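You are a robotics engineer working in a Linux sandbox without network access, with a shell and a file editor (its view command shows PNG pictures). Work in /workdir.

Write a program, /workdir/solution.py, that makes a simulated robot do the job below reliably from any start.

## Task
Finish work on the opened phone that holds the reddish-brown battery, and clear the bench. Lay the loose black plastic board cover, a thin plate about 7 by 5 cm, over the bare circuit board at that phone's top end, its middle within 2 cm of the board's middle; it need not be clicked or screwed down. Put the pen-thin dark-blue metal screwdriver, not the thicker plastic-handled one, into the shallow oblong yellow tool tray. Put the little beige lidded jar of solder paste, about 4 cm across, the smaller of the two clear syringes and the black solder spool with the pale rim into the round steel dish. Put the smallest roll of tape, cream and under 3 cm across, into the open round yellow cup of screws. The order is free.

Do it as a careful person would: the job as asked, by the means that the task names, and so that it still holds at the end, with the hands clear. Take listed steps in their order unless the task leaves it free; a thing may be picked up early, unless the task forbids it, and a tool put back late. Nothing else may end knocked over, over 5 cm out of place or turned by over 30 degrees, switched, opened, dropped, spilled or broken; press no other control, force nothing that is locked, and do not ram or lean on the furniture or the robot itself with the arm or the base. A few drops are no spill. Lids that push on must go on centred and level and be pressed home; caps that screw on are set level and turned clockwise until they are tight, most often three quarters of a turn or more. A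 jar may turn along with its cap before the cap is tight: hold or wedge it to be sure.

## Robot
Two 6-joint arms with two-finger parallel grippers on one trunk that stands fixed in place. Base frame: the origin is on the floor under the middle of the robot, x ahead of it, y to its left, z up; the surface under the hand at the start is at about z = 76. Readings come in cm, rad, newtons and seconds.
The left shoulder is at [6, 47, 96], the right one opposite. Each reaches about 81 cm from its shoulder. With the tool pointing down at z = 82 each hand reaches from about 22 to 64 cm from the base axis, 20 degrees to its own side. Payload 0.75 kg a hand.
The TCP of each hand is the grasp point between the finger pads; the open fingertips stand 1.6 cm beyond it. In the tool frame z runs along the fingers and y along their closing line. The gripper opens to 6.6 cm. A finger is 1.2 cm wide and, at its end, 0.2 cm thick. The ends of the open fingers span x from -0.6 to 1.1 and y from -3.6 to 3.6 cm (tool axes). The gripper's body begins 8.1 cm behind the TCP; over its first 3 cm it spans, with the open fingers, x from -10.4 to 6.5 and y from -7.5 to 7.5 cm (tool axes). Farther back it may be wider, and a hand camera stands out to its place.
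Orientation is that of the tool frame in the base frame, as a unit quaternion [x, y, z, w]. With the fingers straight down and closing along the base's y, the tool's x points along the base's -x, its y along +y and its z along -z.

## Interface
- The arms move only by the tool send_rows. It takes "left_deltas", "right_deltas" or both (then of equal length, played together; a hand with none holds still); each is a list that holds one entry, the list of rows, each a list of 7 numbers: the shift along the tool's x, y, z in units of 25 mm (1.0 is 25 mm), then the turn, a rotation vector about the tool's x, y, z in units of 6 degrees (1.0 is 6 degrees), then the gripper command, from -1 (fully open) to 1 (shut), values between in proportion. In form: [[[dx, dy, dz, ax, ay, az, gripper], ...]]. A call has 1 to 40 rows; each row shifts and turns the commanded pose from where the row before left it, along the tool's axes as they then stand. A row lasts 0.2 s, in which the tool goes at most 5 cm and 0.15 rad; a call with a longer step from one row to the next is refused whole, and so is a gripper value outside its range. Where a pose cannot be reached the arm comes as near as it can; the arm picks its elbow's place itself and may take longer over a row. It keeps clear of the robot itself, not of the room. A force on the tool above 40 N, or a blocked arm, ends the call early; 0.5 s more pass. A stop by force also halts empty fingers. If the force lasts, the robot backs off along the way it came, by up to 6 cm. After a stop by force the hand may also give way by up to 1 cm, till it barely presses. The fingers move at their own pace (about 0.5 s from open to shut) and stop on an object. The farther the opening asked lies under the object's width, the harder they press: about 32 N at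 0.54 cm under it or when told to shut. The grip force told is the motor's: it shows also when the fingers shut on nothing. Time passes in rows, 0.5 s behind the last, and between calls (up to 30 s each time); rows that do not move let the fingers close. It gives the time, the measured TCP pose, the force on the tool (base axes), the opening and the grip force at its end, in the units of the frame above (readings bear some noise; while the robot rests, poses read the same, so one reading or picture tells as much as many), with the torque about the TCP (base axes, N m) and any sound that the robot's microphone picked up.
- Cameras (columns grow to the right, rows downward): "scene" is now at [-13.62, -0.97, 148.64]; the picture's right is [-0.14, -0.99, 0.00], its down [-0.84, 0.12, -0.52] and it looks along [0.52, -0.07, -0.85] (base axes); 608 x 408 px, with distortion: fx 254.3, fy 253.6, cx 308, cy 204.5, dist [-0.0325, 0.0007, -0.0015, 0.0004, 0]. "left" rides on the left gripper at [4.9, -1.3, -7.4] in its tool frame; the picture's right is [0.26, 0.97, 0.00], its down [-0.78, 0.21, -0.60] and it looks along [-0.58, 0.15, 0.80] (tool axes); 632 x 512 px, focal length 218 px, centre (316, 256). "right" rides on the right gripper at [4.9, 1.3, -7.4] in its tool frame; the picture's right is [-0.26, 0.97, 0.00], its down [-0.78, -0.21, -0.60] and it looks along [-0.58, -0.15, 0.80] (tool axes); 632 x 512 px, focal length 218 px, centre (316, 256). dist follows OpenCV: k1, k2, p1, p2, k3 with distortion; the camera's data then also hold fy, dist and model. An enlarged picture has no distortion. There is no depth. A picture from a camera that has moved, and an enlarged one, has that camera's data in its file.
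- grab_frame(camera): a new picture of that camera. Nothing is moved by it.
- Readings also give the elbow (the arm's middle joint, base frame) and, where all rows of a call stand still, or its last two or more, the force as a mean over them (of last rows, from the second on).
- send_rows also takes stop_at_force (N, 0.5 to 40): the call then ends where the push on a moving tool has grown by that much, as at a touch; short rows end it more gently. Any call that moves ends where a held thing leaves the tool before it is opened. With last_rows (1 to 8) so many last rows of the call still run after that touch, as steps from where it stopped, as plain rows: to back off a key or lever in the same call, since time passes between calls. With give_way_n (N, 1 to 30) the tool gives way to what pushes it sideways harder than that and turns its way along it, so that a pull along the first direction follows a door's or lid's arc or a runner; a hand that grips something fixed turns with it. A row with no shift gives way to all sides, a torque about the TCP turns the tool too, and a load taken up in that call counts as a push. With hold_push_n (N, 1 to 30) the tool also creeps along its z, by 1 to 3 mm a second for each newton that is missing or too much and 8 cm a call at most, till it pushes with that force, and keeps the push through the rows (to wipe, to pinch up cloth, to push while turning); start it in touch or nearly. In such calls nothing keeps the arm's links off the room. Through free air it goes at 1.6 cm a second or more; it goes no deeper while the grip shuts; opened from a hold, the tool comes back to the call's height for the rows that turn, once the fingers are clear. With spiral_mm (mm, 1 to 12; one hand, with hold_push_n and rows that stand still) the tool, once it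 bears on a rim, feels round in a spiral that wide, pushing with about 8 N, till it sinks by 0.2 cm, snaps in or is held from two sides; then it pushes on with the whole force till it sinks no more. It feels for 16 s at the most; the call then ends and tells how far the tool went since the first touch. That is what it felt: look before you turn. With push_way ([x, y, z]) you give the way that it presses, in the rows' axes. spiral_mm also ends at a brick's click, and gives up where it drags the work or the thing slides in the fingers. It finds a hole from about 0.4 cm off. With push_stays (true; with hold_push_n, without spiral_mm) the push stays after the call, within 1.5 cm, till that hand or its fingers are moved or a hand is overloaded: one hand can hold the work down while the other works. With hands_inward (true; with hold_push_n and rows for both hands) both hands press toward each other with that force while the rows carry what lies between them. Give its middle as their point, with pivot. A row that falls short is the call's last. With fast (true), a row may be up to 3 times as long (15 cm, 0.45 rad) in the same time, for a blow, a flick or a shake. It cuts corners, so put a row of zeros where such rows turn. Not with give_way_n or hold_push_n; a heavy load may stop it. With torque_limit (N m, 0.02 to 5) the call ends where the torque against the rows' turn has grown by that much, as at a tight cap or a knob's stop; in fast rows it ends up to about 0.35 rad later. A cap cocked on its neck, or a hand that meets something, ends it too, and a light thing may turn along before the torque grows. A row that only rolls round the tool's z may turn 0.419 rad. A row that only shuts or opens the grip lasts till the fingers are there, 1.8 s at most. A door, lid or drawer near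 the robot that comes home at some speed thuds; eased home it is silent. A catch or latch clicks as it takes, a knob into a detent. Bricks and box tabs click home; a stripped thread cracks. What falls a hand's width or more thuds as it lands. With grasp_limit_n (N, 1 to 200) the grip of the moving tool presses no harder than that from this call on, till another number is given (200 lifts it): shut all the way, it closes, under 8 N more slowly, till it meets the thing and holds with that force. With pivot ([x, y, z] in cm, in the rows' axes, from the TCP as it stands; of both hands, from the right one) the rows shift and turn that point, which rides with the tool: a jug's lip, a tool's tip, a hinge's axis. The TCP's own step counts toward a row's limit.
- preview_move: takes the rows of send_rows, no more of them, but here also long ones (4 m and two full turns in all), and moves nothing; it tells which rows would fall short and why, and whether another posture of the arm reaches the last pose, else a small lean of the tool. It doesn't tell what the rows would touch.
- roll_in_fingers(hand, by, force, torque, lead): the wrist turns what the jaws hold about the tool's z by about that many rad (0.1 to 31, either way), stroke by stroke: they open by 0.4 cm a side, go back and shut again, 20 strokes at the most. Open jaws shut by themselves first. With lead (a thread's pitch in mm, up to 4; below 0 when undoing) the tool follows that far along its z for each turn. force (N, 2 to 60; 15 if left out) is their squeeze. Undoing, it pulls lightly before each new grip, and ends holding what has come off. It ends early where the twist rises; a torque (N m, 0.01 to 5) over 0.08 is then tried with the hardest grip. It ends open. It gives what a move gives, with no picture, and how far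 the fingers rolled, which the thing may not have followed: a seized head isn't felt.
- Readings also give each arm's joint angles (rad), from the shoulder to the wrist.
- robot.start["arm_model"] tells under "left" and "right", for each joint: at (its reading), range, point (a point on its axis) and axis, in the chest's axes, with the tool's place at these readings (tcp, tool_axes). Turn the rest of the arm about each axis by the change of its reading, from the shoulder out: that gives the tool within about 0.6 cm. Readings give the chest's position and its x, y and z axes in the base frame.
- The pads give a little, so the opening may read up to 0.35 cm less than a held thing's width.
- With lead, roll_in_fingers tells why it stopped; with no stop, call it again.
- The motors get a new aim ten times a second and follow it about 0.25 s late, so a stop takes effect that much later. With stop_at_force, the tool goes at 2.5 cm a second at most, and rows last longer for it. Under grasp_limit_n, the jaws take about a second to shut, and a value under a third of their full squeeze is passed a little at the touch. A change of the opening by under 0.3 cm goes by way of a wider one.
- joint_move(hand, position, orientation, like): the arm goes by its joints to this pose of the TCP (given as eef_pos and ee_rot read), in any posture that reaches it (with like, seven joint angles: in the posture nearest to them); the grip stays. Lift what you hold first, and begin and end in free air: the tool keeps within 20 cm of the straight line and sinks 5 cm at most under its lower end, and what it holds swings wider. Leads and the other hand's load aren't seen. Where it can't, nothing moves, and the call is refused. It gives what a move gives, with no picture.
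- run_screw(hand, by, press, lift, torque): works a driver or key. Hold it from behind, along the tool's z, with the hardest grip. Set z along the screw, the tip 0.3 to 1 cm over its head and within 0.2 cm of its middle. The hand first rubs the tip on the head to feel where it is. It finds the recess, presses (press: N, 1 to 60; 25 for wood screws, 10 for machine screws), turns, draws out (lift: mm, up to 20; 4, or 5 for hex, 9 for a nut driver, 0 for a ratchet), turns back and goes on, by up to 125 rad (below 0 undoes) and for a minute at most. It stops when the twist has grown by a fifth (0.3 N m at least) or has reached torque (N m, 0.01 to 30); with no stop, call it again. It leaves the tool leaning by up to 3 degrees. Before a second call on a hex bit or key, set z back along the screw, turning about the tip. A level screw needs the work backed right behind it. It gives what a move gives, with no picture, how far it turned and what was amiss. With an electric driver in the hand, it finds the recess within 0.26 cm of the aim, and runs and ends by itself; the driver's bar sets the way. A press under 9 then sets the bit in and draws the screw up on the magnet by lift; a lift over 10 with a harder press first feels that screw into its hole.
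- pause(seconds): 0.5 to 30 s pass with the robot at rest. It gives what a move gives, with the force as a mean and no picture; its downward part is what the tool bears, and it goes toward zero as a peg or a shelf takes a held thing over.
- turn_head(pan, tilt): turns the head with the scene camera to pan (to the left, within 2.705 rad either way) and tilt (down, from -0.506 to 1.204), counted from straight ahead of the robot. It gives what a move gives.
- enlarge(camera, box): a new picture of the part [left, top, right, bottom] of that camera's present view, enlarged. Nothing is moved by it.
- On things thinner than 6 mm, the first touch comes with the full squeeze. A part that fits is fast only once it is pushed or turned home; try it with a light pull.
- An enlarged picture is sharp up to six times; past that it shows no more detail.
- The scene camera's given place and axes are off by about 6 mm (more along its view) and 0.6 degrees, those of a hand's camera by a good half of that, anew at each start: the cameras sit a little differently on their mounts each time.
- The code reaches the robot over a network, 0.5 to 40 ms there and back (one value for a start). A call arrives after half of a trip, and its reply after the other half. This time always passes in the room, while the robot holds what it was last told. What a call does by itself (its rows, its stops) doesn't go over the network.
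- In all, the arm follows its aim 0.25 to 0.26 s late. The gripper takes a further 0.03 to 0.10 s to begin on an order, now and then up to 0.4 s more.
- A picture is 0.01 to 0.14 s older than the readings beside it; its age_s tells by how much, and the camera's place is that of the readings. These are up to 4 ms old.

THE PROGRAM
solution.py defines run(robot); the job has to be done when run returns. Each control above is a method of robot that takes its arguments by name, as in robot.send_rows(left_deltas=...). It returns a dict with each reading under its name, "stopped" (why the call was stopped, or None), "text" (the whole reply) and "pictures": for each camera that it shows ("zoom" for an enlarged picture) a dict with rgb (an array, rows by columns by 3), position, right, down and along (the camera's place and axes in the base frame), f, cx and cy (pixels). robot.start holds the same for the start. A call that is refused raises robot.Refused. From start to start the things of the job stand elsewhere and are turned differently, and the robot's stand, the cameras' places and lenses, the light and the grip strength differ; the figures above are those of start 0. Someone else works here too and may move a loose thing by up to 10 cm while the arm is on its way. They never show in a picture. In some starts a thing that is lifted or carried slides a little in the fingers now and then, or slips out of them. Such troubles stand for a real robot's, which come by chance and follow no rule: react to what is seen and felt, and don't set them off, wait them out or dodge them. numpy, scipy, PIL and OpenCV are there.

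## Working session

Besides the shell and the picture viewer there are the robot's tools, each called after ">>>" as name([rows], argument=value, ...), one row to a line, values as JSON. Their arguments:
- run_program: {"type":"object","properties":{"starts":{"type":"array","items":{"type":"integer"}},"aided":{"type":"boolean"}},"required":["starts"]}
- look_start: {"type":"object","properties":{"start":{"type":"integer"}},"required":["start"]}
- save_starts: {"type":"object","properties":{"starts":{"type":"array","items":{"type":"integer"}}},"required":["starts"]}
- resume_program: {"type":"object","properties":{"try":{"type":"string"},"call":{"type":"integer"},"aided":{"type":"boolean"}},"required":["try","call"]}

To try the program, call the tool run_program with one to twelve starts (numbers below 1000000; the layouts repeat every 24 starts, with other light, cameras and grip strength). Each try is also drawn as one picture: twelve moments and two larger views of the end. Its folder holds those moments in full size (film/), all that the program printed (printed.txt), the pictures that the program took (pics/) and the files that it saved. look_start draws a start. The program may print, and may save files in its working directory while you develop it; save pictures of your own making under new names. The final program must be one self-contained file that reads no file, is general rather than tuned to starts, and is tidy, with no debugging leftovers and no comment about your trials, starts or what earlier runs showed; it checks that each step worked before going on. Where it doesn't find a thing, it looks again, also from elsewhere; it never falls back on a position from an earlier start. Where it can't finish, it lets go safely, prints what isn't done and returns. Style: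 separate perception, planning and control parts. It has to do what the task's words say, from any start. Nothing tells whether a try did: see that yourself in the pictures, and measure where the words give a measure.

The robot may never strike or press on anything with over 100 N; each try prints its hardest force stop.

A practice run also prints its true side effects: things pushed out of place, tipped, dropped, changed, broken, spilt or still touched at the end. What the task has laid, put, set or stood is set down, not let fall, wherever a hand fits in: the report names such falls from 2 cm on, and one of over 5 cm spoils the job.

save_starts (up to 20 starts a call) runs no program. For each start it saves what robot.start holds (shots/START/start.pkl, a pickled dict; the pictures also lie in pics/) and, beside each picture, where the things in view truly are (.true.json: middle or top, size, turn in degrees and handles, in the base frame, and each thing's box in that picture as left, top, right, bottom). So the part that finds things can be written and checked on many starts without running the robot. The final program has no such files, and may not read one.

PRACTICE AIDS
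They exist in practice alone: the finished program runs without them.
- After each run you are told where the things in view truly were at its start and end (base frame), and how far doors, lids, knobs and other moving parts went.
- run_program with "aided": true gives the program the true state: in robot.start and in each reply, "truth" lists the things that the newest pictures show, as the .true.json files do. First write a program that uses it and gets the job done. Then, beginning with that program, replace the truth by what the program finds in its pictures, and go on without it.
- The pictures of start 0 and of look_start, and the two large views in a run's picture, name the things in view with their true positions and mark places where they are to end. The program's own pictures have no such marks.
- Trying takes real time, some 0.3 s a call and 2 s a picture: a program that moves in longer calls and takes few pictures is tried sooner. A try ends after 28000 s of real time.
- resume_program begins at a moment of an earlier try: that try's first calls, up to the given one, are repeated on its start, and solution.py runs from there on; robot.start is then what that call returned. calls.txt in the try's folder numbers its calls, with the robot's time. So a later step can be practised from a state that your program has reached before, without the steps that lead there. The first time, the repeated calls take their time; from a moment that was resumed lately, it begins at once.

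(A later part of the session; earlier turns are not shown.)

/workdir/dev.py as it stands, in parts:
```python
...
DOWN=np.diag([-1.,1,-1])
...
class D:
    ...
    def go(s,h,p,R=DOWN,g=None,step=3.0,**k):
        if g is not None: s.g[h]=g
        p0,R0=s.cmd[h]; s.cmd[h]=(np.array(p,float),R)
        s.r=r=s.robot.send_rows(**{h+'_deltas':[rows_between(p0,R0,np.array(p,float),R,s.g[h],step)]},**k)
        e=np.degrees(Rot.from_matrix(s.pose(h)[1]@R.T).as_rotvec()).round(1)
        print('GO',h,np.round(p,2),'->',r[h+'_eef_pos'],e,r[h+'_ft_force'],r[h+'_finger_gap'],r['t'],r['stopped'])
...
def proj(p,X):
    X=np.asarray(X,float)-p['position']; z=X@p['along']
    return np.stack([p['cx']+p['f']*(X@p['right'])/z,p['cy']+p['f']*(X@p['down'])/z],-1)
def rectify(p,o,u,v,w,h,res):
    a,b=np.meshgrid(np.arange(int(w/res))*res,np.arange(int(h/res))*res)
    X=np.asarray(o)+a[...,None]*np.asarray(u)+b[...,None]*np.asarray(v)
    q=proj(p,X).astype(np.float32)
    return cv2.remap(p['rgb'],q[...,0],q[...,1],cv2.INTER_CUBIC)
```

>>> run_program(starts=[1])

```text
start 1: the program ran to its end; ended at 161 s after 92 calls; force stops 0; side effects: none; picture: runs/006_start1/film.png
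truly, at the start (base frame, cm): board cover middle [30.0, 4.0, 76.1], turned -90.0 degrees; opened phone middle [38.8, 10.8, 76.4], turned -125.0 degrees; solder paste jar middle [26.5, 12.0, 77.4], turned -90.0 degrees; steel dish middle [28.0, -8.9, 77.8], turned -173.0 degrees; precision screwdriver middle [40.2, 0.4, 76.5], turned 68.0 degrees; tool tray middle [41.8, -8.6, 76.7], turned -90.0 degrees; small syringe middle [50.8, 0.3, 77.5], turned -88.0 degrees; solder spool middle [54.6, 0.9, 77.5], turned -90.0 degrees; small tape roll middle [36.4, 0.3, 76.5], turned -89.0 degrees; screw cup middle [41.2, 23.7, 77.7], turned -90.0 degrees; earbud middle [37.0, 29.8, 104.9], turned -92.0 degrees; neckband pod middle [33.1, 31.0, 102.9], turned 138.0 degrees; neckband pod middle [36.8, 30.0, 117.2], turned -180.0 degrees; neckband earphones middle [34.2, 30.7, 118.6]; charging cable middle [40.8, 34.0, 104.4]; lid middle [39.2, -15.7, 80.5], turned 75.0 degrees
truly, at the end (base frame, cm): board cover middle [30.0, 4.0, 76.1], turned -90.0 degrees; opened phone middle [38.8, 10.8, 76.4], turned -125.0 degrees; solder paste jar middle [26.5, 12.0, 77.4], turned -90.0 degrees; steel dish middle [28.0, -8.9, 77.8], turned -173.0 degrees; precision screwdriver middle [40.2, 0.4, 76.5], turned 68.0 degrees; tool tray middle [41.8, -8.6, 76.7], turned -90.0 degrees; small syringe middle [50.8, 0.3, 77.5], turned -88.0 degrees; solder spool middle [54.6, 0.9, 77.5], turned -90.0 degrees; small tape roll middle [36.4, 0.3, 76.5], turned -89.0 degrees; screw cup middle [41.2, 23.7, 77.7], turned -90.0 degrees; plastic clip middle [38.0, -11.2, 76.5], turned -10.0 degrees; screen guard pack middle [42.4, -7.3, 76.5], turned 90.0 degrees; tiny screw middle [44.2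, -0.2, 76.1], turned 50.0 degrees; pry card middle [41.8, -10.8, 76.5], turned -88.0 degrees; shield strip middle [43.2, -11.2, 76.6], turned -86.0 degrees; small shield can middle [46.8, -2.1, 76.1], turned -70.0 degrees
hold5 [0.11 0.29 1.44] [ 0.5 -0.7  0. ] [0.3, -0.5, 15.6] 136.4 [1.033, 0.833, 0.0, 1.239, -0.005, 1.058, 1.035]
   pause5 [0.1  0.29 1.44] [ 0.6 -0.7  0. ] [-2.7, -2.4, 15.6] 141.9 [1.033, 0.831, 0.0, 1.239, -0.005, 1.056, 1.035]
GO right [33 -2 80] -> [32.6, -2.55, 78.06] [-1.9  0.8  0. ] [-0.7, -0.2, -7.5] 0.0 142.8 None
   hold1 [-0.38 -0.56 -1.9 ] [-1.9  0.8  0. ] [-0.5, 0.6, -8.1] 143.5 [1.033, 0.82, 0.0, 1.237, -0.005, 1.119, 1.033]
   hold1 [-0.37 -0.54 -1.87] [-1.8  0.8  0. ] [0.4, 0.2, -8.7] 144.2 [1.033, 0.819, 0.0, 1.237, -0.005, 1.121, 1.033]
   hold5 [-0.36 -0.52 -1.75] [-1.8  0.7  0. ] [0.8, 2.2, -8.1] 145.8 [1.033, 0.819, 0.0, 1.236, -0.005, 1.121, 1.033]
   pause5 [-0.28 -0.4  -1.55] [-1.5  0.6  0. ] [2.3, 3.5, -7.0] 151.3 [1.033, 0.815, 0.0, 1.234, -0.005, 1.121, 1.033]
GO right [33 -2 75] -> [32.74, -2.38, 78.46] [-1.5  0.6  0. ] [-1.5, -4.8, -1.0] 0.0 152.3 stopped in row 3 (right hand): the force on the tool changed by as much as was asked; the commanded pose now lies on the row's line, as far along as the tool got
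t: 152.3
left_eef_pos: [19.94, 26.1, 108.08]
left_ee_rot: [0.003, 1.0, -0.003, 0.002]
left_ft_force: [0.4, -0.5, -0.5]
left_wrist_torque: [-0.04, -0.01, -0.01]
left_finger_gap: 6.59
left_gripper_force: 0.1
left_joint angles: [0.983, -0.358, 0.0, 1.866, 0.0, 1.628, 0.977]
left_elbow: [3.09, 50.96, 125.88]
right_eef_pos: [32.74, -2.38, 78.46]
right_ee_rot: [0.0, 1.0, -0.013, -0.005]
right_ft_force: [-1.5, -4.8, -1.0]
right_wrist_torque: [0.34, -0.24, 0.01]
right_finger_gap: 0.0
right_gripper_force: 17.1
right_joint angles: [1.033, 0.815, 0.0, 1.234, -0.005, 1.121, 1.033]
right_elbow: [19.05, -24.6, 112.18]
right joints allow a turn about the tool's z of: [1.92, -4.014]
chest position: [-0.0, -0.02, 96.0]
chest axes: [[1.0, 0.0, 0.0], [0.0, 1.0, 0.0], [0.0, 0.0, 1.0]]
head pan, tilt: [0.002, 0.93]
stopped in row 3 (right hand): the force on the tool changed by as much as was asked; the commanded pose now lies on the row's line, as far along as the tool got
   hold1 [-0.27 -0.39  3.47] [-1.5  0.6  0. ] [-2.6, -4.2, -0.4] 153.0 [1.033, 0.815, 0.0, 1.234, -0.003, 1.121, 1.033]
   hold1 [-0.27 -0.39  3.47] [-1.5  0.6  0. ] [-2.9, -4.5, 0.3] 153.7 [1.033, 0.815, 0.0, 1.234, -0.003, 1.121, 1.033]
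   hold5 [-0.27 -0.38  3.47] [-1.5  0.6  0. ] [-2.5, -3.3, -0.4] 155.2 [1.033, 0.815, 0.0, 1.234, -0.003, 1.121, 1.033]
   pause5 [-0.28 -0.38  3.48] [-1.5  0.6  0. ] [-1.6, -2.1, -0.1] 160.8 [1.033, 0.815, 0.0, 1.232, -0.003, 1.122, 1.033]
```

```bash
cd /workdir; head -82 runs/006_start1/printed.txt | cut -c1-110 | grep -v hold1; python3 -c "
from dev import *
L=pickle.load(open('runs/006_start1/log.pkl','rb'))
ims=[]
for e in L:
    if e['tag'] in('face','side'):
        p=np.array(e['r']['right_eef_pos']);R=Rot.from_quat(e['r']['right_ee_rot']).as_matrix()
        u=R[:,1] if e['tag']=='face' else R[:,0]
        res=0.045
        im=rectify(e['pic'],p-13*u-22*R[:,2],u,R[:,2],26,26,res)
        im=np.clip((im/255.)**0.6*255,0,255).astype(np.uint8)
        for k in range(-12,13,2):
            x=int((k+13)/res); cv2.line(im,(x,0),(x,8),(255,0,0)); cv2.putText(im,str(k),(x-8,22),0,0.4,(255,0,0))
            for z in range(-20,4,2): cv2.circle(im,(x,int((z+22)/res)),1,(255,255,0),-1)
        for z in range(-20,4,2): cv2.putText(im,str(z),(0,int((z+22)/res)+4),0,0.4,(255,0,0))
        ims.append(im)
cv2.imwrite('v/a.png',np.hstack(ims)[...,::-1])
"
```

```text
GO left [ 20  26 108] -> [20.2, 25.86, 108.05] [ 0.2  0.1 -0.2] [6.1, -7.5, 7.6] 6.59 1.6 None
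GO right [ 25 -25 108] -> [25.13, -24.63, 107.76] [-0.1  0.3  0.1] [6.9, 9.8, 4.5] 6.6 3.1 None
GO right [28 -3 98] -> [28.16, -3.22, 98.34] [ 0.4 -0.5 -0.3] [-13.4, -19.9, -6.1] 6.6 6.9 None
   hold3 [ 0.16 -0.18  0.35] [ 0.3 -0.5 -0.2] [-12.7, -19.8, -5.6] 8.0 [0.962, 0.667, 0.0, 0.883, 0.365, 1.824
GO right [28 -3 98] -> [28.11, -3.15, 98.36] [ 0.1 -0.3 -0.4] [-4.3, -7.7, 0.4] 6.6 11.3 None
   hold3 [ 0.11 -0.14  0.35] [ 0.1 -0.3 -0.2] [-3.9, -6.8, 0.4] 12.5 [0.963, 0.674, 0.0, 0.873, 0.367, 1.833, 
GO right [36 -2 92] -> [36.12, -2.12, 92.34] [0.3 0.  0.1] [-6.9, -11.7, -0.5] 6.6 15.9 None
   hold5 [ 0.09 -0.1   0.29] [0.2 0.  0. ] [-0.3, -2.0, 2.5] 18.9 [0.979, 0.71, 0.0, 0.946, 0.002, 1.482, 0.97
   pause5 [ 0.06 -0.08  0.19] [0.2 0.  0. ] [-1.4, -3.5, 2.5] 24.4 [0.981, 0.712, 0.0, 0.946, 0.002, 1.48, 0.9
GO right [36 -2 84] -> [36.22, -1.83, 84.84] [ 0.6 -0.3  0. ] [2.2, 1.6, 5.7] 6.6 25.5 None
   hold5 [0.21 0.14 0.7 ] [ 0.5 -0.3  0. ] [0.6, 0.6, 5.6] 28.5 [0.981, 0.78, 0.0, 1.079, 0.002, 1.274, 0.979]
   pause5 [0.14 0.11 0.55] [ 0.5 -0.2  0. ] [0.0, -1.3, 4.1] 34.0 [0.981, 0.782, 0.0, 1.08, 0.002, 1.272, 0.97
GO right [36 -2 87] -> [35.84, -2.34, 85.26] [-1.4  1.   0. ] [-2.6, -1.5, -8.0] 6.6 34.7 None
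   hold5 [-0.15 -0.33 -1.59] [-1.3  0.9  0. ] [-0.1, -0.2, -5.7] 37.7 [0.981, 0.78, 0.0, 1.054, 0.002, 1.337, 
   pause5 [-0.08 -0.23 -1.35] [-1.1  0.8  0. ] [0.0, -1.1, -4.7] 43.2 [0.981, 0.777, 0.0, 1.049, 0.002, 1.339,
GO right [36 -2 86] -> [36.03, -2.06, 85.49] [-0.6  0.3  0. ] [6.2, 9.2, 0.4] 6.6 43.9 None
   hold5 [ 0.02 -0.06 -0.52] [-0.5  0.3  0. ] [4.8, 7.4, 0.6] 46.9 [0.981, 0.777, 0.0, 1.056, 0.0, 1.321, 0.97
   pause5 [ 0.01 -0.06 -0.51] [-0.5  0.3  0.1] [2.8, 5.1, -0.5] 52.4 [0.981, 0.777, 0.0, 1.056, 0.0, 1.319, 0.
GO right [36.5 -2.  86. ] -> [36.31, -2.01, 85.82] [-0.1  0.1  0. ] [-10.7, -15.2, -3.5] 6.6 53.1 None
   hold5 [-0.12  0.01 -0.12] [-0.1  0.1  0. ] [-8.4, -10.8, -0.8] 56.0 [0.977, 0.777, 0.0, 1.044, 0.0, 1.325, 
   pause5 [-0.05  0.03 -0.09] [ 0.   0.  -0.1] [-4.7, -6.9, -0.5] 61.5 [0.976, 0.777, 0.0, 1.04, 0.0, 1.325, 0
GO right [36.5 -1.5 86. ] -> [36.69, -1.65, 86.29] [ 0.3 -0.2 -0.1] [-11.7, -19.2, -1.1] 6.6 62.3 None
   hold5 [ 0.19 -0.1   0.33] [ 0.3 -0.2  0. ] [-10.4, -16.5, -0.5] 65.2 [0.976, 0.785, 0.0, 1.011, 0.0, 1.339,
   pause5 [ 0.18 -0.05  0.31] [ 0.3 -0.2  0. ] [-6.4, -10.3, 0.7] 70.7 [0.977, 0.787, 0.0, 1.007, 0.0, 1.34, 0
GO right [36.5 -2.5 86. ] -> [36.27, -2.54, 84.65] [-1.3  0.8  0. ] [12.6, 20.2, -2.3] 6.6 71.5 None
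   hold5 [-0.23 -0.13 -1.38] [-1.3  0.8  0. ] [11.1, 16.7, -1.8] 74.4 [0.972, 0.785, 0.0, 1.068, 0.0, 1.312, 0
   pause5 [-0.19 -0.14 -1.29] [-1.3  0.8 -0.1] [7.8, 12.6, -2.3] 79.9 [0.972, 0.784, 0.0, 1.072, 0.0, 1.312, 0
GO right [36.5 -2.5 89. ] -> [36.25, -2.7, 86.97] [-1.7  1.1  0. ] [2.3, 3.7, -7.4] 6.6 82.4 None
   hold5 [-0.2  -0.19 -1.73] [-1.4  1.   0. ] [6.1, 7.0, -5.7] 85.4 [0.972, 0.761, 0.0, 1.026, 0.0, 1.386, 0.9
   pause5 [-0.18 -0.13 -1.55] [-1.3  0.9  0. ] [5.2, 8.0, -4.0] 90.9 [0.97, 0.757, 0.0, 1.025, 0.0, 1.388, 0.9
GO right [32 -1 86] -> [31.95, -1.31, 84.42] [-1.5  0.8 -0.1] [13.2, 21.2, -3.3] 6.6 95.2 None
   hold5 [-0.08 -0.32 -1.54] [-1.5  0.8 -0.1] [11.5, 18.4, -2.9] 98.2 [1.054, 0.745, 0.0, 1.152, 0.0, 1.276, 1
   pause5 [-0.12 -0.3  -1.45] [-1.4  0.7  0. ] [8.2, 13.5, -3.8] 103.7 [1.056, 0.742, 0.0, 1.154, 0.0, 1.274, 
GO right [32 -1 80] -> [32.14, -0.86, 80.6] [ 0.2 -0.5 -0.1] [-0.1, 0.5, 6.1] 0.0 106.8 None
   hold5 [0.13 0.11 0.46] [ 0.1 -0.5 -0.1] [-2.1, -2.5, 4.2] 109.8 [1.058, 0.794, 0.0, 1.201, -0.005, 1.141, 1
   pause5 [0.09 0.12 0.36] [ 0.  -0.3  0. ] [-1.9, -3.6, 3.1] 115.3 [1.058, 0.796, 0.0, 1.201, -0.005, 1.141, 
GO right [33 -2 80] -> [32.83, -1.91, 79.71] [-0.5 -0.1  0.1] [5.4, 9.9, 0.3] 0.0 116.4 None
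   hold5 [-0.17  0.03 -0.32] [-0.5 -0.1  0.1] [4.4, 7.9, 0.0] 119.4 [1.035, 0.796, 0.0, 1.229, -0.005, 1.126, 
   pause5 [-0.14  0.   -0.33] [-0.5 -0.1  0.1] [0.7, 1.7, -0.3] 124.9 [1.035, 0.794, 0.0, 1.229, -0.005, 1.126
GO right [33. -2. 79.] -> [33.0, -1.78, 79.6] [ 0.2 -0.5  0.1] [-0.4, 2.2, 4.2] 0.0 126.2 None
GO right [33.  -2.  78.7] -> [33.07, -1.73, 79.36] [ 0.2 -0.6  0.1] [0.2, 0.4, 5.2] 0.0 126.9 None
GO right [33.  -2.  78.4] -> [33.06, -1.73, 79.05] [ 0.2 -0.5  0.1] [-0.3, -0.7, 4.7] 0.0 127.7 None
GO right [33.  -2.  78.1] -> [33.08, -1.7, 78.84] [ 0.3 -0.6  0.1] [1.4, 2.7, 6.0] 0.0 128.4 None
GO right [33.  -2.  77.8] -> [33.06, -1.69, 78.5] [ 0.3 -0.6  0.1] [1.2, 1.6, 4.6] 0.0 129.1 None
GO right [33.  -2.  77.5] -> [33.08, -1.74, 78.15] [ 0.3 -0.5  0.1] [0.1, 1.1, 4.9] 0.0 129.8 None
GO right [33.  -2.  77.2] -> [33.06, -1.74, 77.81] [ 0.2 -0.5  0.1] [-1.1, -2.5, 5.4] 0.0 130.5 None
GO right [33.  -2.  76.9] -> [33.08, -1.71, 77.58] [ 0.3 -0.5  0.1] [-0.1, 0.0, 4.4] 0.0 131.2 None
GO right [33.  -2.  76.6] -> [33.1, -1.71, 77.45] [ 0.5 -0.6  0. ] [1.2, 1.9, 9.9] 0.0 132.0 None
GO right [33.  -2.  76.3] -> [33.1, -1.71, 77.44] [ 0.5 -0.6  0. ] [1.6, 2.5, 14.0] 0.0 132.7 None
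GO right [33. -2. 76.] -> [33.11, -1.71, 77.44] [ 0.5 -0.6  0. ] [0.2, 0.1, 16.6] 0.0 133.4 None
t: 133.4
left_eef_pos: [19.95, 26.09, 108.07]
left_ee_rot: [0.003, 1.0, -0.003, 0.002]
left_ft_force: [-0.2, -0.2, -0.1]
left_wrist_torque: [0.03, -0.01, 0.02]
left_finger_gap: 6.59
left_gripper_force: 0.0
left_joint angles: [0.983, -0.358, 0.0, 1.866, 0.0, 1.628, 0.977]
left_elbow: [3.09, 50.96, 125.88]
right_eef_pos: [33.11, -1.71, 77.44]
```

View /workdir/v/a.png

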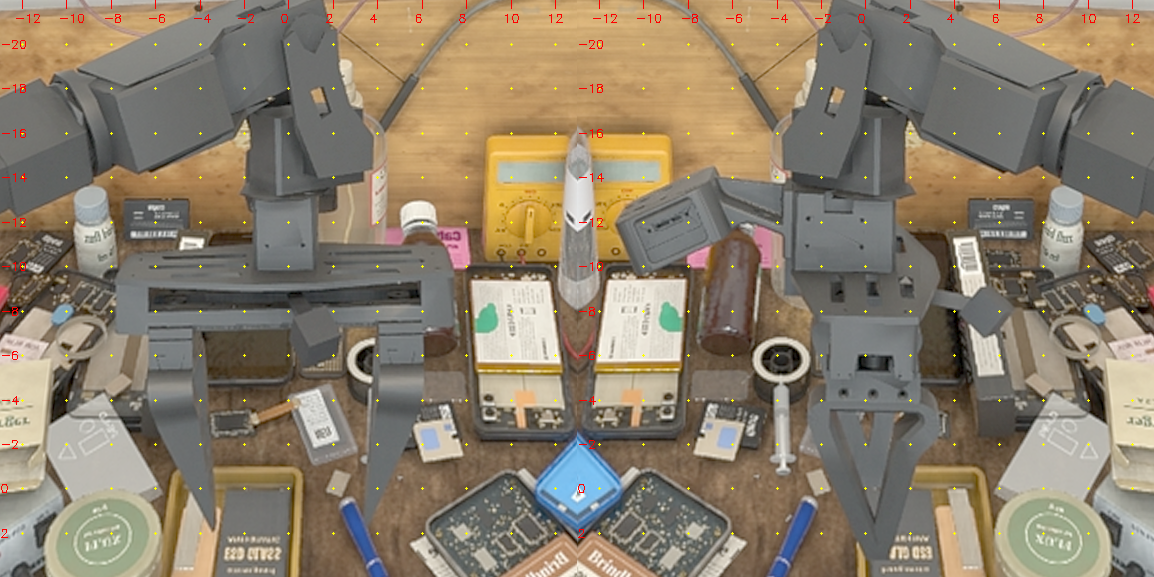

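```bash
cd /workdir; cat >> dev.py <<'E'
class Kin:
    def __init__(s,m,base=np.array([0,0,96.])):
        k=[0,1,3,4,5,6]
        s.at=np.array(m['at'])[k]; s.lim=np.array(m['range'])[k]; s.pt=np.array(m['point'])[k]+base
        s.ax=np.array(m['axis'])[k]; s.ax/=np.linalg.norm(s.ax,axis=1)[:,None]
        s.tcp=np.array(m['tcp'])+base; s.R=Rot.from_matrix(np.array(m['tool_axes']).T).as_matrix()
    def fk(s,q,jac=False):
        R=np.eye(3);t=np.zeros(3);P=[];A=[]
        for a,p,d in zip(s.ax,s.pt,q-s.at):
            P.append(R@p+t);A.append(R@a)
            Q=cv2.Rodrigues(a*d)[0]; t=t+R@(p-Q@p); R=R@Q
        x=R@s.tcp+t
        if not jac: return x,R@s.R
        A=np.array(A);P=np.array(P)
        return x,R@s.R,np.vstack([np.cross(A,x-P).T,A.T])
    def ik(s,p,R,q):
        q=q.copy()
        for i in range(30):
            x,Q,J=s.fk(q,True); e=np.r_[p-x,cv2.Rodrigues(R@Q.T)[0].ravel()]
            if np.abs(e).max()<1e-6: break
            d=np.linalg.solve(J,e); q+=d*min(1,0.3/np.abs(d).max())
        return q
def joints(r,h): return np.array(r[h+'_joint angles'])[[0,1,3,4,5,6]]
E
cat > solution.py <<'E'
import sys; sys.path.insert(0,'/workdir')
from dev import *
def run(robot):
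    d=D(robot); rng=np.random.default_rng(1); out=[]
    d.go('left',[20,26,108]); d.go('right',[25,-25,108])
    print(robot.preview_move(right_deltas=[[[1,0,0,0,0,0,-1]]]))
    print(robot.preview_move(right_deltas=[[[-30,0,0,0,0,0,-1]]])['text'])
    for h,c in (('right',[32,-6,91]),('left',[30,8,91])):
        if h=='left': d.go('right',[25,-35,108])
        K=Kin(robot.start['arm_model'][h])
        d.go(h,c)
        for i in range(45):
            s=(1,0.15,0.15)[i%3]
            if s==1: p=np.array(c)+rng.uniform(-1,1,3)*[6,6,4]; R=Rot.from_rotvec(rng.uniform(-1,1,3)*[.2,.2,.5]).as_matrix()@DOWN
            else: p=d.cmd[h][0]+rng.uniform(-1,1,3)*1.0; R=Rot.from_rotvec(rng.uniform(-1,1,3)*.03).as_matrix()@d.cmd[h][1]
            q0=joints(d.r,h)
            d.go(h,p,R,step=1.5)
            out.append((h,q0,p,R,{k:v for k,v in d.r.items() if k!='pictures'}))
    pickle.dump((robot.start['arm_model'],out),open('fr.pkl','wb'))
    d.r=robot.joint_move(hand='left',position=[28,12,98],orientation=[0,1,0,0]); print(d.r['text'][:300])
E
```

```text
(no output)
```

>>> run_program(starts=[2,4])

```text
start 2: the program ran to its end; ended at 110 s after 98 calls; force stops 0; side effects: none; picture: runs/007_start2/film.png
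truly, at the start (base frame, cm): board cover middle [30.0, 4.0, 76.1], turned -90.0 degrees; opened phone middle [38.8, 10.8, 76.4], turned -125.0 degrees; solder paste jar middle [26.5, 12.0, 77.4], turned -90.0 degrees; steel dish middle [27.8, -5.7, 77.8], turned 94.0 degrees; precision screwdriver middle [40.2, 0.4, 76.5], turned 68.0 degrees; tool tray middle [41.8, -8.6, 76.7], turned -90.0 degrees; small syringe middle [50.8, 0.3, 77.5], turned -88.0 degrees; solder spool middle [54.6, 0.9, 77.5], turned -90.0 degrees; small tape roll middle [36.4, 0.3, 76.5], turned -89.0 degrees; screw cup middle [41.2, 23.7, 77.7], turned -90.0 degrees; earbud middle [37.0, 29.8, 104.9], turned -92.0 degrees; neckband pod middle [33.1, 31.0, 102.9], turned 138.0 degrees; earbud wire middle [36.9, 30.0, 110.2]; neckband pod middle [36.8, 30.0, 117.2], turned -180.0 degrees; charging cable middle [40.8, 34.0, 104.4]; neckband earphones middle [34.2, 30.7, 118.6]
truly, at the end (base frame, cm): board cover middle [30.0, 4.0, 76.1], turned -90.0 degrees; opened phone middle [38.8, 10.8, 76.4], turned -125.0 degrees; solder paste jar middle [26.5, 12.0, 77.4], turned -90.0 degrees; steel dish middle [27.8, -5.7, 77.8], turned 94.0 degrees; precision screwdriver middle [40.2, 0.4, 76.5], turned 68.0 degrees; tool tray middle [41.8, -8.6, 76.7], turned -90.0 degrees; small syringe middle [50.8, 0.3, 77.5], turned -88.0 degrees; solder spool middle [54.6, 0.9, 77.5], turned -90.0 degrees; small tape roll middle [36.4, 0.3, 76.5], turned -89.0 degrees; screw cup middle [41.2, 23.7, 77.7], turned -90.0 degrees; lid middle [26.5, 12.0, 78.5], turned -90.0 degrees; 5000 mAh phone battery middle [37.5, 11.7, 76.7], turned -125.0 degrees; neckband pod middle [33.1, 31.0, 102.9], turned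 138.0 degrees; earbud middle [37.0, 29.8, 104.9], turned -92.0 degrees; folded newspaper middle [39.1, 10.5, 76.0]; earbud wire middle [36.9, 30.0, 110.2]
truly, parts that move: syringe plunger slides from 0 (shut) to 25 (open) mm: -0 at the start, -0 to -0 on the way, -0 at the end
1] [-3.8, 3.2, -7.0] 6.61 85.8 None
GO left [25.1   4.52 94.93] -> [25.19, 4.65, 95.07] [-0.1 -0.1  0.7] [-9.2, 19.2, -4.4] 6.61 87.9 None
GO left [25.46  4.4  94.77] -> [25.52, 4.58, 94.95] [ 0.1 -0.1  0.3] [-9.5, 19.6, -5.2] 6.61 88.6 None
GO left [24.98  4.18 94.83] -> [25.2, 4.15, 94.51] [0.5 0.  0. ] [7.8, -12.2, 5.2] 6.61 89.3 None
GO left [29.67 11.6  92.14] -> [29.61, 11.43, 91.19] [ 1.4  0.3 -0.1] [11.0, -16.3, -1.1] 6.61 91.4 None
GO left [28.88 11.39 91.42] -> [29.06, 11.44, 90.66] [1.  0.4 0.4] [11.6, -13.7, 0.0] 6.61 92.1 None
GO left [29.31 11.5  91.26] -> [29.14, 11.55, 91.31] [-0.1 -0.1 -0.1] [-9.9, 13.1, -2.4] 6.61 92.8 None
GO left [26.   12.99 88.26] -> [26.14, 12.98, 87.54] [ 0.8  0.8 -0.1] [9.2, -14.0, -2.6] 6.61 94.1 None
GO left [26.11 13.84 87.26] -> [26.03, 13.77, 86.55] [ 1.2 -0.   0.2] [7.7, -14.8, -3.1] 6.61 94.9 None
GO left [25.68 14.76 86.79] -> [25.67, 14.65, 86.14] [ 0.9  0.1 -0.2] [7.4, -14.6, -3.7] 6.61 95.6 None
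GO left [32.51 10.68 93.44] -> [32.28, 10.79, 93.58] [ 0.1 -0.4 -0.5] [-10.9, 13.5, -2.7] 6.61 97.5 None
GO left [33.29 11.49 94.25] -> [33.21, 11.38, 93.63] [ 0.8  0.5 -0.3] [5.6, -8.5, 0.6] 6.61 98.3 None
GO left [34.07 11.33 93.78] -> [34.08, 11.18, 93.58] [ 0.5  0.4 -0.1] [6.9, -7.1, 3.6] 6.61 99.0 None
GO left [24.24  3.98 89.49] -> [24.29, 4.21, 89.68] [-0.  -0.2 -0. ] [-5.7, 16.9, -1.3] 6.61 101.3 None
GO left [23.66  4.1  90.04] -> [23.82, 4.34, 90.15] [ 0.1 -0.5  0.5] [-6.5, 17.7, -2.8] 6.61 102.0 None
GO left [24.24  4.45 89.89] -> [24.08, 4.37, 89.35] [ 0.9  0.1 -0.3] [5.3, -15.0, 0.0] 6.61 102.8 None
GO left [25.01  5.75 89.04] -> [24.96, 5.55, 89.15] [-0.1 -0.4  0.3] [1.8, -8.3, 3.3] 6.61 104.7 None
GO left [24.75  5.41 89.48] -> [24.75, 5.59, 89.09] [ 0.6 -0.3  0.2] [-4.0, 9.2, -3.5] 6.61 105.4 None
GO left [25.52  5.87 89.29] -> [25.41, 5.88, 89.1] [ 0.6 -0.  -0.1] [0.1, -1.6, 1.8] 6.61 106.2 None
GO left [25.66  7.09 91.28] -> [25.54, 7.07, 90.27] [ 1.6  0.  -0.5] [9.2, -17.8, -0.6] 6.61 107.5 None
GO left [25.48  7.46 90.94] -> [25.37, 7.4, 89.89] [ 1.4  0.1 -0.2] [7.3, -17.7, -1.8] 6.61 108.3 None
GO left [25.14  8.35 91.87] -> [25.38, 8.17, 90.92] [ 0.8  0.3 -0.2] [9.3, -16.3, -2.4] 6.61 109.0 None
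t: 109.9
left_eef_pos: [27.73, 11.97, 96.06]
left_ee_rot: [-0.002, 1.0, 0.016, -0.012]
left_ft_force: [0.4, -2.3, -7.3]
left_wrist_torque: [-0.34, -0.07, 0.03]
left_finger_gap: 6.61
left_gripper_force: 0.0
left_joint angles: [1.014, 0.244, 0.0, 1.585, 0.005, 1.354, 1.014]
left_elbow: [13.01, 35.9, 1

start 4: the program ran to its end; ended at 111 s after 98 calls; force stops 0; side effects: none; picture: runs/007_start4/film.png
truly, at the start (base frame, cm): board cover middle [30.0, 4.0, 76.1], turned -90.0 degrees; opened phone middle [38.8, 10.8, 76.4], turned -125.0 degrees; solder paste jar middle [26.5, 12.0, 77.4], turned -90.0 degrees; steel dish middle [27.9, -8.0, 77.8], turned 89.0 degrees; precision screwdriver middle [40.2, 0.4, 76.5], turned 68.0 degrees; tool tray middle [41.8, -8.6, 76.7], turned -90.0 degrees; small syringe middle [50.8, 0.3, 77.5], turned -88.0 degrees; solder spool middle [54.6, 0.9, 77.5], turned -90.0 degrees; small tape roll middle [36.4, 0.4, 76.5], turned -89.0 degrees; screw cup middle [41.2, 23.7, 77.7], turned -90.0 degrees; earbud middle [37.0, 29.8, 104.9], turned -92.0 degrees; neckband pod middle [33.1, 31.1, 102.9], turned 138.0 degrees; earbud wire middle [36.9, 30.0, 110.2]; neckband earphones middle [34.2, 30.7, 118.6]; charging cable middle [40.8, 34.0, 104.4]; charging cable middle [47.0, 31.3, 109.8]
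truly, at the end (base frame, cm): board cover middle [30.0, 4.0, 76.1], turned -90.0 degrees; opened phone middle [38.8, 10.8, 76.4], turned -125.0 degrees; solder paste jar middle [26.5, 12.0, 77.4], turned -90.0 degrees; steel dish middle [27.9, -8.0, 77.8], turned 89.0 degrees; precision screwdriver middle [40.2, 0.4, 76.5], turned 68.0 degrees; tool tray middle [41.8, -8.6, 76.7], turned -90.0 degrees; small syringe middle [50.8, 0.3, 77.5], turned -88.0 degrees; solder spool middle [54.6, 0.9, 77.5], turned -90.0 degrees; small tape roll middle [36.4, 0.4, 76.5], turned -89.0 degrees; screw cup middle [41.2, 23.7, 77.7], turned -90.0 degrees; lid middle [26.5, 12.0, 78.5], turned -90.0 degrees; neckband pod middle [33.1, 31.1, 102.9], turned 138.0 degrees; 5000 mAh phone battery middle [37.5, 11.7, 76.7], turned -125.0 degrees; earbud middle [37.0, 29.8, 104.9], turned -92.0 degrees; folded newspaper middle [39.1, 10.5, 76.0]; earbud wire middle [36.9, 30.0, 110.2]
truly, parts that move: syringe plunger slides from 0 (shut) to 25 (open) mm: -0 at the start, -0 to -0 on the way, -0 at the end
78] [1.2 0.6 0.3] [-6.4, 6.4, -5.2] 6.61 86.6 None
GO left [25.1   4.52 94.93] -> [25.18, 4.63, 94.99] [ 0.2 -0.1  0.6] [-7.6, 16.4, -4.7] 6.61 88.7 None
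GO left [25.46  4.4  94.77] -> [25.39, 4.5, 95.13] [-0.3 -0.1  0. ] [-10.3, 18.7, -4.1] 6.61 89.5 None
GO left [24.98  4.18 94.83] -> [25.16, 4.12, 94.72] [0.5 0.  0.3] [5.5, -11.2, 5.0] 6.61 90.2 None
GO left [29.67 11.6  92.14] -> [29.69, 11.53, 91.33] [1.3 0.5 0.1] [11.5, -16.6, -0.5] 6.61 92.2 None
GO left [28.88 11.39 91.42] -> [29.11, 11.55, 90.72] [1.1 0.5 0.5] [9.9, -12.8, -1.6] 6.61 92.9 None
GO left [29.31 11.5  91.26] -> [29.2, 11.66, 91.44] [ 0.1 -0.1 -0. ] [-8.7, 10.5, -2.5] 6.61 93.7 None
GO left [26.   12.99 88.26] -> [26.03, 13.11, 87.47] [1.3 0.5 0.1] [8.2, -15.2, -3.8] 6.61 95.0 None
GO left [26.11 13.84 87.26] -> [26.03, 13.87, 86.56] [ 1.4  0.2 -0.1] [7.9, -15.6, -2.6] 6.61 95.8 None
GO left [25.68 14.76 86.79] -> [25.65, 14.71, 86.04] [ 1.1  0.2 -0.1] [6.7, -15.4, -3.1] 6.61 96.5 None
GO left [32.51 10.68 93.44] -> [32.34, 10.9, 93.71] [ 0.1 -0.3 -0.7] [-10.4, 12.2, -1.3] 6.61 98.5 None
GO left [33.29 11.49 94.25] -> [33.23, 11.48, 93.72] [1.  0.3 0.3] [7.1, -9.4, 0.8] 6.61 99.3 None
GO left [34.07 11.33 93.78] -> [34.03, 11.32, 93.62] [ 0.7  0.2 -0.2] [5.7, -8.5, 2.1] 6.61 100.0 None
GO left [24.24  3.98 89.49] -> [24.37, 4.23, 89.66] [-0.1 -0.2 -0.1] [-6.5, 17.2, -1.9] 6.61 102.4 None
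GO left [23.66  4.1  90.04] -> [23.94, 4.3, 90.18] [ 0.  -0.7  0.5] [-6.5, 18.0, -1.3] 6.61 103.1 None
GO left [24.24  4.45 89.89] -> [24.22, 4.31, 89.57] [ 0.8 -0.2 -0.4] [3.8, -11.0, 3.1] 6.61 103.9 None
GO left [25.01  5.75 89.04] -> [25.05, 5.54, 89.27] [-0.  -0.2  0.2] [0.7, -4.1, 2.3] 6.61 105.9 None
GO left [24.75  5.41 89.48] -> [24.89, 5.51, 89.27] [ 0.4 -0.5  0.2] [-0.2, 1.2, -1.6] 6.61 106.7 None
GO left [25.52  5.87 89.29] -> [25.57, 5.84, 89.25] [ 0.5 -0.2 -0.3] [0.2, -0.5, 1.3] 6.61 107.4 None
GO left [25.66  7.09 91.28] -> [25.67, 7.13, 90.13] [ 1.7  0.  -0.8] [8.4, -18.7, -2.1] 6.61 108.8 None
GO left [25.48  7.46 90.94] -> [25.48, 7.45, 89.86] [1.5 0.  0.1] [7.0, -14.8, -2.1] 6.61 109.5 None
GO left [25.14  8.35 91.87] -> [25.46, 8.29, 90.7] [0.9 0.3 0. ] [8.3, -16.6, -2.7] 6.61 110.3 None
t: 111.2
left_eef_pos: [27.72, 12.1, 95.96]
left_ee_rot: [-0.001, 1.0, 0.019, -0.016]
left_ft_force: [0.3, -2.3, -7.4]
left_wrist_torque: [-0.27, -0.04, 0.08]
left_finger_gap: 6.61
left_gripper_force: 0.1
left_joint angles: [1.011, 0.248, 0.0, 1.585, 0.007, 1.36, 1.011]
left_elbow: [12.95, 35.89, 12
```

```bash
cd /workdir; sed -n 3,4p runs/007_start2/printed.txt | cut -c1-900; cat > fr.py <<'E'
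from dev import *
from PIL import Image, ImageDraw
np.set_printoptions(precision=3,suppress=True,linewidth=160)
im=np.full((4*200,6*200,3),255,np.uint8)
row=0
for run in ('007_start2','007_start4'):
    M,out=pickle.load(open(f'runs/{run}/fr.pkl','rb'))
    for h in ('right','left'):
        K=Kin(M[h]); E=[];DQ=[];FE=[];T=[];Q=[]
        for hh,q0,p,R,r in out:
            if hh!=h: continue
            q=joints(r,h); x,Rr,J=K.fk(q,True)
            pm=np.array(r[h+'_eef_pos']); Rm=Rot.from_quat(r[h+'_ee_rot']).as_matrix()
            FE.append(np.r_[x-pm,np.degrees(Rot.from_matrix(Rr@Rm.T).as_rotvec())])
            qm=K.ik(pm,Rm,q)
            qc=K.ik(p,R,q); E.append(qc-qm); DQ.append(q-q0); Q.append(q)
            J[:3]/=100; T.append(J.T@np.r_[r[h+'_ft_force'],r[h+'_wrist_torque']])
        E,DQ,FE,T=map(np.array,(E,DQ,FE,T))
        print(run,h,'fk err mean',FE.mean(0),'std',FE.std(0))
        print('  +',np.array([np.median(E[DQ[:,j]>0.01,j]) for j in range(6)]),np.array([np.std(E[DQ[:,j]>0.01,j]) for j in range(6)]))
        print('  -',np.array([np.median(E[DQ[:,j]<-0.01,j]) for j in range(6)]),np.array([np.std(E[DQ[:,j]<-0.01,j]) for j in range(6)]))
        F=[np.polyfit(E[:,j],T[:,j],1) for j in range(6)]
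        print('  K',np.array([f[0] for f in F]),'off',np.array([f[1] for f in F]),'res',np.array([np.std(T[:,j]-np.polyval(F[j],E[:,j])) for j in range(6)]))
        for j in range(6):
            o=np.array([j*200+100,row*200+100]); cv2.line(im,o-[95,0],o+[95,0],(200,200,200)); cv2.line(im,o-[0,95],o+[0,95],(200,200,200))
            for a,b in zip(DQ[:,j],E[:,j]): cv2.circle(im,(o+[np.clip(a*1000,-95,95),-b*2500]).astype(int),2,(0,0,255),-1)
        row+=1
cv2.imwrite('v/a.png',im)
E
python3 fr.py
```

```text
{'stopped': None, 'text': 'every row is in reach', 'every row is in reach': '', 'pictures': {}}
right hand would fall short: row 1 (row 1: the arm is stretched; short by 47.6 cm and 0.0 rad; no clear posture reaches the last pose from here)
007_start2 right fk err mean [ 0.009  0.004 -0.009  0.014  0.015 -0.012] std [0.029 0.025 0.038 0.068 0.068 0.064]
  + [0.004 0.013 0.009 0.004 0.006 0.008] [0.002 0.002 0.006 0.003 0.004 0.003]
  - [-0.001 -0.024 -0.009 -0.006 -0.004  0.001] [0.001 0.005 0.004 0.002 0.005 0.003]
  K [ -56.869   52.233 -449.703   -8.632  212.019   -2.991] off [0.057 1.284 0.868 0.001 0.48  0.008] res [0.547 1.398 2.553 0.22  3.18  0.04 ]
007_start2 left fk err mean [ 0.004  0.001 -0.007  0.003  0.023 -0.007] std [0.022 0.026 0.036 0.071 0.066 0.072]
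  + [0.003 0.01  0.009 0.009 0.002 0.002] [0.001 0.003 0.003 0.003 0.003 0.004]
  - [-0.005 -0.028 -0.008  0.001 -0.004 -0.008] [0.001 0.003 0.004 0.004 0.003 0.004]
  K [ -80.027   40.709 -510.528   -2.625  261.722   -1.689] off [-0.049  0.699  0.668 -0.019 -0.047 -0.006] res [0.377 1.484 1.947 0.169 2.817 0.042]
007_start4 right fk err mean [ 0.005 -0.009 -0.    -0.013 -0.002 -0.001] std [0.024 0.023 0.032 0.069 0.05  0.059]
  + [0.003 0.011 0.012 0.005 0.006 0.004] [0.001 0.004 0.005 0.003 0.005 0.003]
  - [-0.003 -0.025 -0.008 -0.006 -0.01   0.   ] [0.001 0.005 0.007 0.003 0.005 0.003]
  K [ -47.029   46.383 -400.234  -10.526  183.692   -3.84 ] off [ 0.015  1.134  0.153 -0.012  0.257  0.004] res [0.64  1.605 3.131 0.187 3.209 0.045]
007_start4 left fk err mean [ 0.004  0.003 -0.002  0.013  0.009  0.013] std [0.028 0.029 0.037 0.088 0.053 0.062]
  + [0.003 0.01  0.009 0.007 0.    0.004] [0.002 0.001 0.004 0.003 0.005 0.006]
  - [-0.003 -0.027 -0.006  0.002 -0.008 -0.009] [0.002 0.002 0.005 0.003 0.003 0.004]
  K [ -82.102   36.198 -464.13     0.566  252.137   -1.253] off [ 0.046  0.577  1.229 -0.01   0.584 -0.002] res [0.287 1.394 2.389 0.154 2.648 0.036]
```

View /workdir/v/a.png

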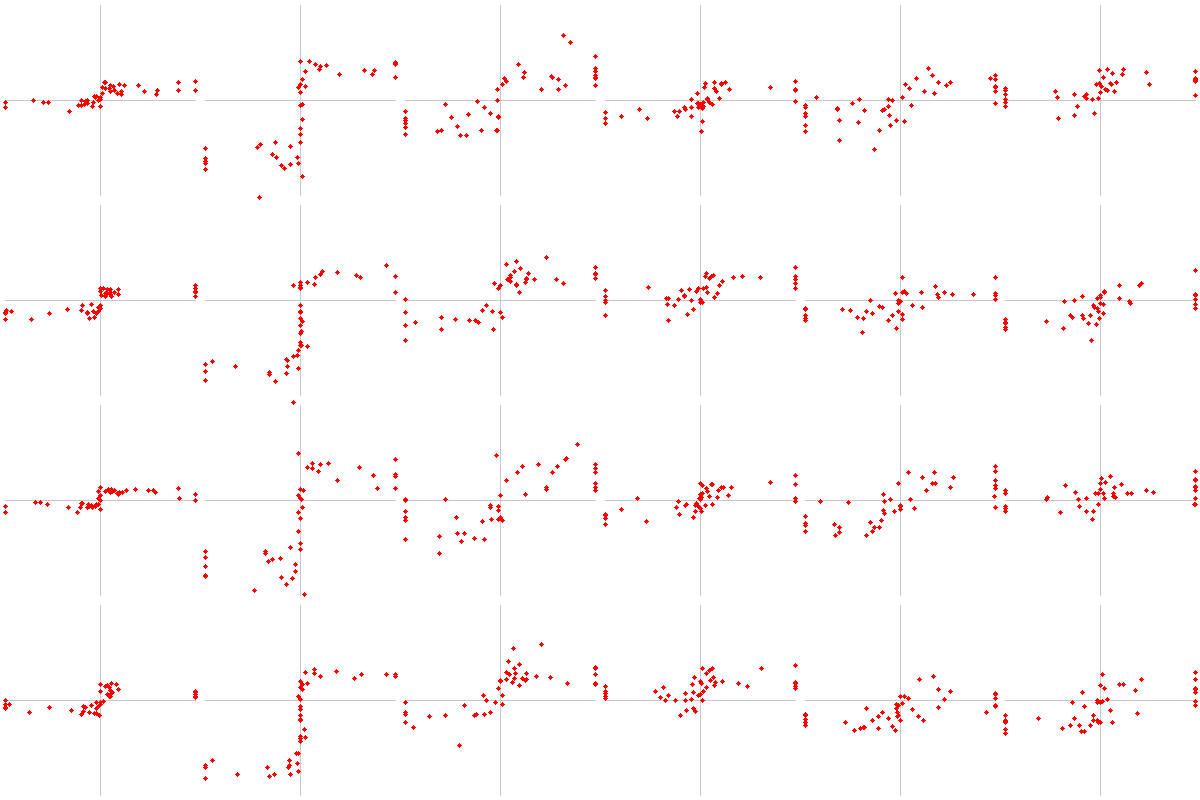

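```bash
cd /workdir; cat > reg0.py <<'E'
from dev import *
import sys
np.set_printoptions(precision=2,suppress=True,linewidth=160)
X0,X1,Y0,Y1=19,66,-30,32
def grid(res,z=76.):
    xs=np.arange(X0,X1,res); ys=np.arange(Y0,Y1,res)
    return np.stack([*np.meshgrid(xs,ys,indexing='ij'),np.full((len(xs),len(ys)),z)],-1)
def ortho(pics,res):
    G=grid(res); acc=np.zeros(G.shape,np.float32); W=np.zeros(G.shape[:2],np.float32)
    for p in pics:
        q=proj(p,G).astype(np.float32); h,w=p['rgb'].shape[:2]
        wt=np.clip(np.minimum(np.minimum(q[...,0],w-1-q[...,0]),np.minimum(q[...,1],h-1-q[...,1])),0,20)*((G-p['position'])@p['along']>1)
        acc+=cv2.remap(p['rgb'],q[...,0],q[...,1],cv2.INTER_LINEAR)*wt[...,None]; W+=wt
    return (acc/np.maximum(W,1e-6)[...,None]).astype(np.uint8),W>0
if __name__=='__main__':
  for run in ('005_start1','005_start6'):
    L=pickle.load(open(f'runs/{run}/log.pkl','rb'))
    M,ok=ortho([e['pic'] for e in L if e['tag']=='tile'],0.05)
    cv2.imwrite(f'v/map_{run}.png',M[::-1,::-1,::-1])
    sift=cv2.SIFT_create(contrastThreshold=0.01)
    g=lambda I:cv2.createCLAHE(2,(8,8)).apply(cv2.cvtColor(I,cv2.COLOR_RGB2GRAY))
    k0,d0=sift.detectAndCompute(g(M),ok.astype(np.uint8))
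    P0=np.array([[X0+k.pt[1]*0.05,Y0+k.pt[0]*0.05,76] for k in k0])
    for e in L:
        if e['tag']!='hand': continue
        p=e['pic']; I,o=ortho([p],0.05)
        k1,d1=sift.detectAndCompute(g(I),o.astype(np.uint8))
        P1=np.array([[X0+k.pt[1]*0.05,Y0+k.pt[0]*0.05,76] for k in k1])
        m=[a for a,b in cv2.BFMatcher().knnMatch(d1,d0,k=2) if a.distance<0.8*b.distance and np.linalg.norm(P1[a.queryIdx]-P0[a.trainIdx])<5]
        A=P0[[a.trainIdx for a in m]]; U=proj(p,P1[[a.queryIdx for a in m]])
        Km=np.array([[p['f'],0,p['cx']],[0,p['f'],p['cy']],[0,0,1]])
        okk,rv,tv,inl=cv2.solvePnPRansac(A,U,Km,None,reprojectionError=1.0,iterationsCount=2000)
        Rc=cv2.Rodrigues(rv)[0]; C=-Rc.T@tv.ravel(); R0=np.array([p['right'],p['down'],p['along']])
        dR=Rc.T@R0; tcp=np.array(e['r'][e['cam']+'_eef_pos'])
        print(e['cam'],tcp,len(m),len(inl),'rot',np.degrees(Rot.from_matrix(dR).as_rotvec()),'cam',C-p['position'],'tcp',C+dR@(tcp-p['position'])-tcp)
E
time python3 reg0.py
```

```text
right [ 36.19  -2.37 100.59] 715 21 rot [-7.38 18.02 -0.87] cam [9.4  4.72 1.71] tcp [6.86 3.63 0.8 ]
right [36.03 -1.95 91.68] 807 27 rot [19.27 64.36 -2.45] cam [23.55 -7.3  -8.53] tcp [14.03 -4.45 -8.5 ]
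right [36.14 -1.83 86.69] 762 43 rot [11.62 35.2  -2.85] cam [11.21 -3.6   0.68] tcp [ 5.97 -1.99 -0.88]
right [35.99 -1.97 83.12] 559 21 rot [20.88 65.45 -3.06] cam [15.74 -5.11 -4.56] tcp [ 6.1  -2.04 -4.52]
right [35.64 -2.4  83.76] 646 25 rot [ 8.96 22.62 -1.55] cam [ 6.04 -2.22  2.34] tcp [ 2.74 -1.01  0.98]
right [30.27  3.25 87.77] 1077 24 rot [17.13 66.02 -2.05] cam [ 18.22  -4.88 -10.35] tcp [  8.49  -2.35 -10.36]
right [30.09  3.16 86.35] 675 47 rot [-0.58  2.95 -3.35] cam [0.2  0.65 1.01] tcp [-0.05  0.32  0.76]
right [29.9   2.94 85.79] 822 29 rot [-68.52  17.69  -3.84] cam [ 5.83 23.34 -1.2 ] tcp [ 3.21 13.27 -0.9 ]
right [29.9   2.94 85.79] 751 23 rot [ -2.35 -61.46  -2.23] cam [-18.42   1.06  -5.9 ] tcp [-12.27   0.65  -0.96]
right [29.92  3.04 85.76] 686 24 rot [-66.59  17.29  -3.85] cam [ 5.3  21.13 -3.2 ] tcp [ 2.74 11.26 -3.16]
left [31.97  5.9  92.11] 365 10 rot [-19.31  65.68   3.49] cam [23.93  7.48 -9.42] tcp [14.34  4.66 -9.4 ]
left [32.27  5.42 86.47] 509 16 rot [-17.11  66.79   4.04] cam [ 14.87   4.34 -12.68] tcp [  5.12   1.84 -12.68]
left [31.98  5.88 82.99] 541 13 rot [-5.46 19.    5.12] cam [ 4.46  1.54 -1.24] tcp [ 1.69  1.09 -2.51]
left [31.51  6.69 83.66] 364 11 rot [32.   59.38  4.05] cam [12.08 -6.35 -9.69] tcp [ 3.37 -1.68 -9.3 ]
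left [36.12 -0.32 88.01] 296 8 rot [37.94 60.91  4.14] cam [ 18.51 -11.5   -8.55] tcp [ 9.69 -6.01 -8.53]
right [ 36.16  -2.46 100.43] 185 8 rot [11.87 43.85  0.28] cam [ 21.87  -5.31 -10.79] tcp [ 15.28  -3.52 -12.13]
right [36.06 -1.82 91.87] 297 9 rot [16.98 69.5  -0.22] cam [ 25.57  -5.59 -10.89] tcp [ 15.36  -3.09 -10.52]
right [36.01 -1.83 86.57] 230 15 rot [ 2.    8.22 -0.12] cam [ 3.1  -0.45 -0.38] tcp [ 1.98 -0.19 -1.04]
right [36.   -2.07 83.  ] 232 8 rot [15.76 58.1   0.01] cam [14.98 -3.49 -2.66] tcp [ 6.28 -1.13 -3.32]
right [35.77 -2.35 84.29] 243 8 rot [22.49 69.66 -0.14] cam [18.24 -5.31 -6.19] tcp [ 8.04 -2.01 -5.6 ]
right [30.27  3.15 87.35] 388 11 rot [14.99 67.4   0.13] cam [ 17.51  -3.27 -11.92] tcp [  7.55  -1.05 -11.88]
right [29.99  3.16 86.14] 229 9 rot [-21.22  32.37   0.87] cam [ 9.61  7.19 -3.47] tcp [ 4.78  4.06 -4.98]
right [29.82  3.03 85.69] 230 11 rot [-69.16  16.92   0.63] cam [ 5.13 23.12 -3.24] tcp [ 2.64 12.94 -2.94]
right [29.83  2.99 85.68] 211 12 rot [ -0.37 -53.66   0.96] cam [-15.11   1.41  -4.47] tcp [-9.63  1.45 -0.47]
right [29.93  2.93 85.7 ] 187 9 rot [-60.91  16.83   0.64] cam [ 4.82 19.34 -4.12] tcp [ 2.31 10.27 -4.45]
left [32.18  5.87 91.94] 1040 60 rot [0.53 1.11 1.05] cam [0.  1.6 0.4] tcp [-0.17  1.76  0.32]
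left [32.27  5.61 86.43] 1043 25 rot [-19.42  68.25   0.17] cam [21.65  7.95 -3.68] tcp [11.68  5.11 -3.61]
left [32.02  5.89 83.05] 945 21 rot [-19.94  67.59   0.56] cam [16.43  6.47 -4.6 ] tcp [ 6.52  3.55 -4.53]
left [31.43  6.64 83.56] 664 16 rot [30.22 57.1   1.4 ] cam [12.67 -5.25 -8.13] tcp [ 4.26 -0.8  -8.06]
left [35.98 -0.27 88.16] 604 19 rot [17.71 36.3   1.95] cam [13.6  -5.15  2.56] tcp [ 8.34 -2.49  0.91]
real	2m36.658s
user	4m20.417s
sys	0m3.196s
```

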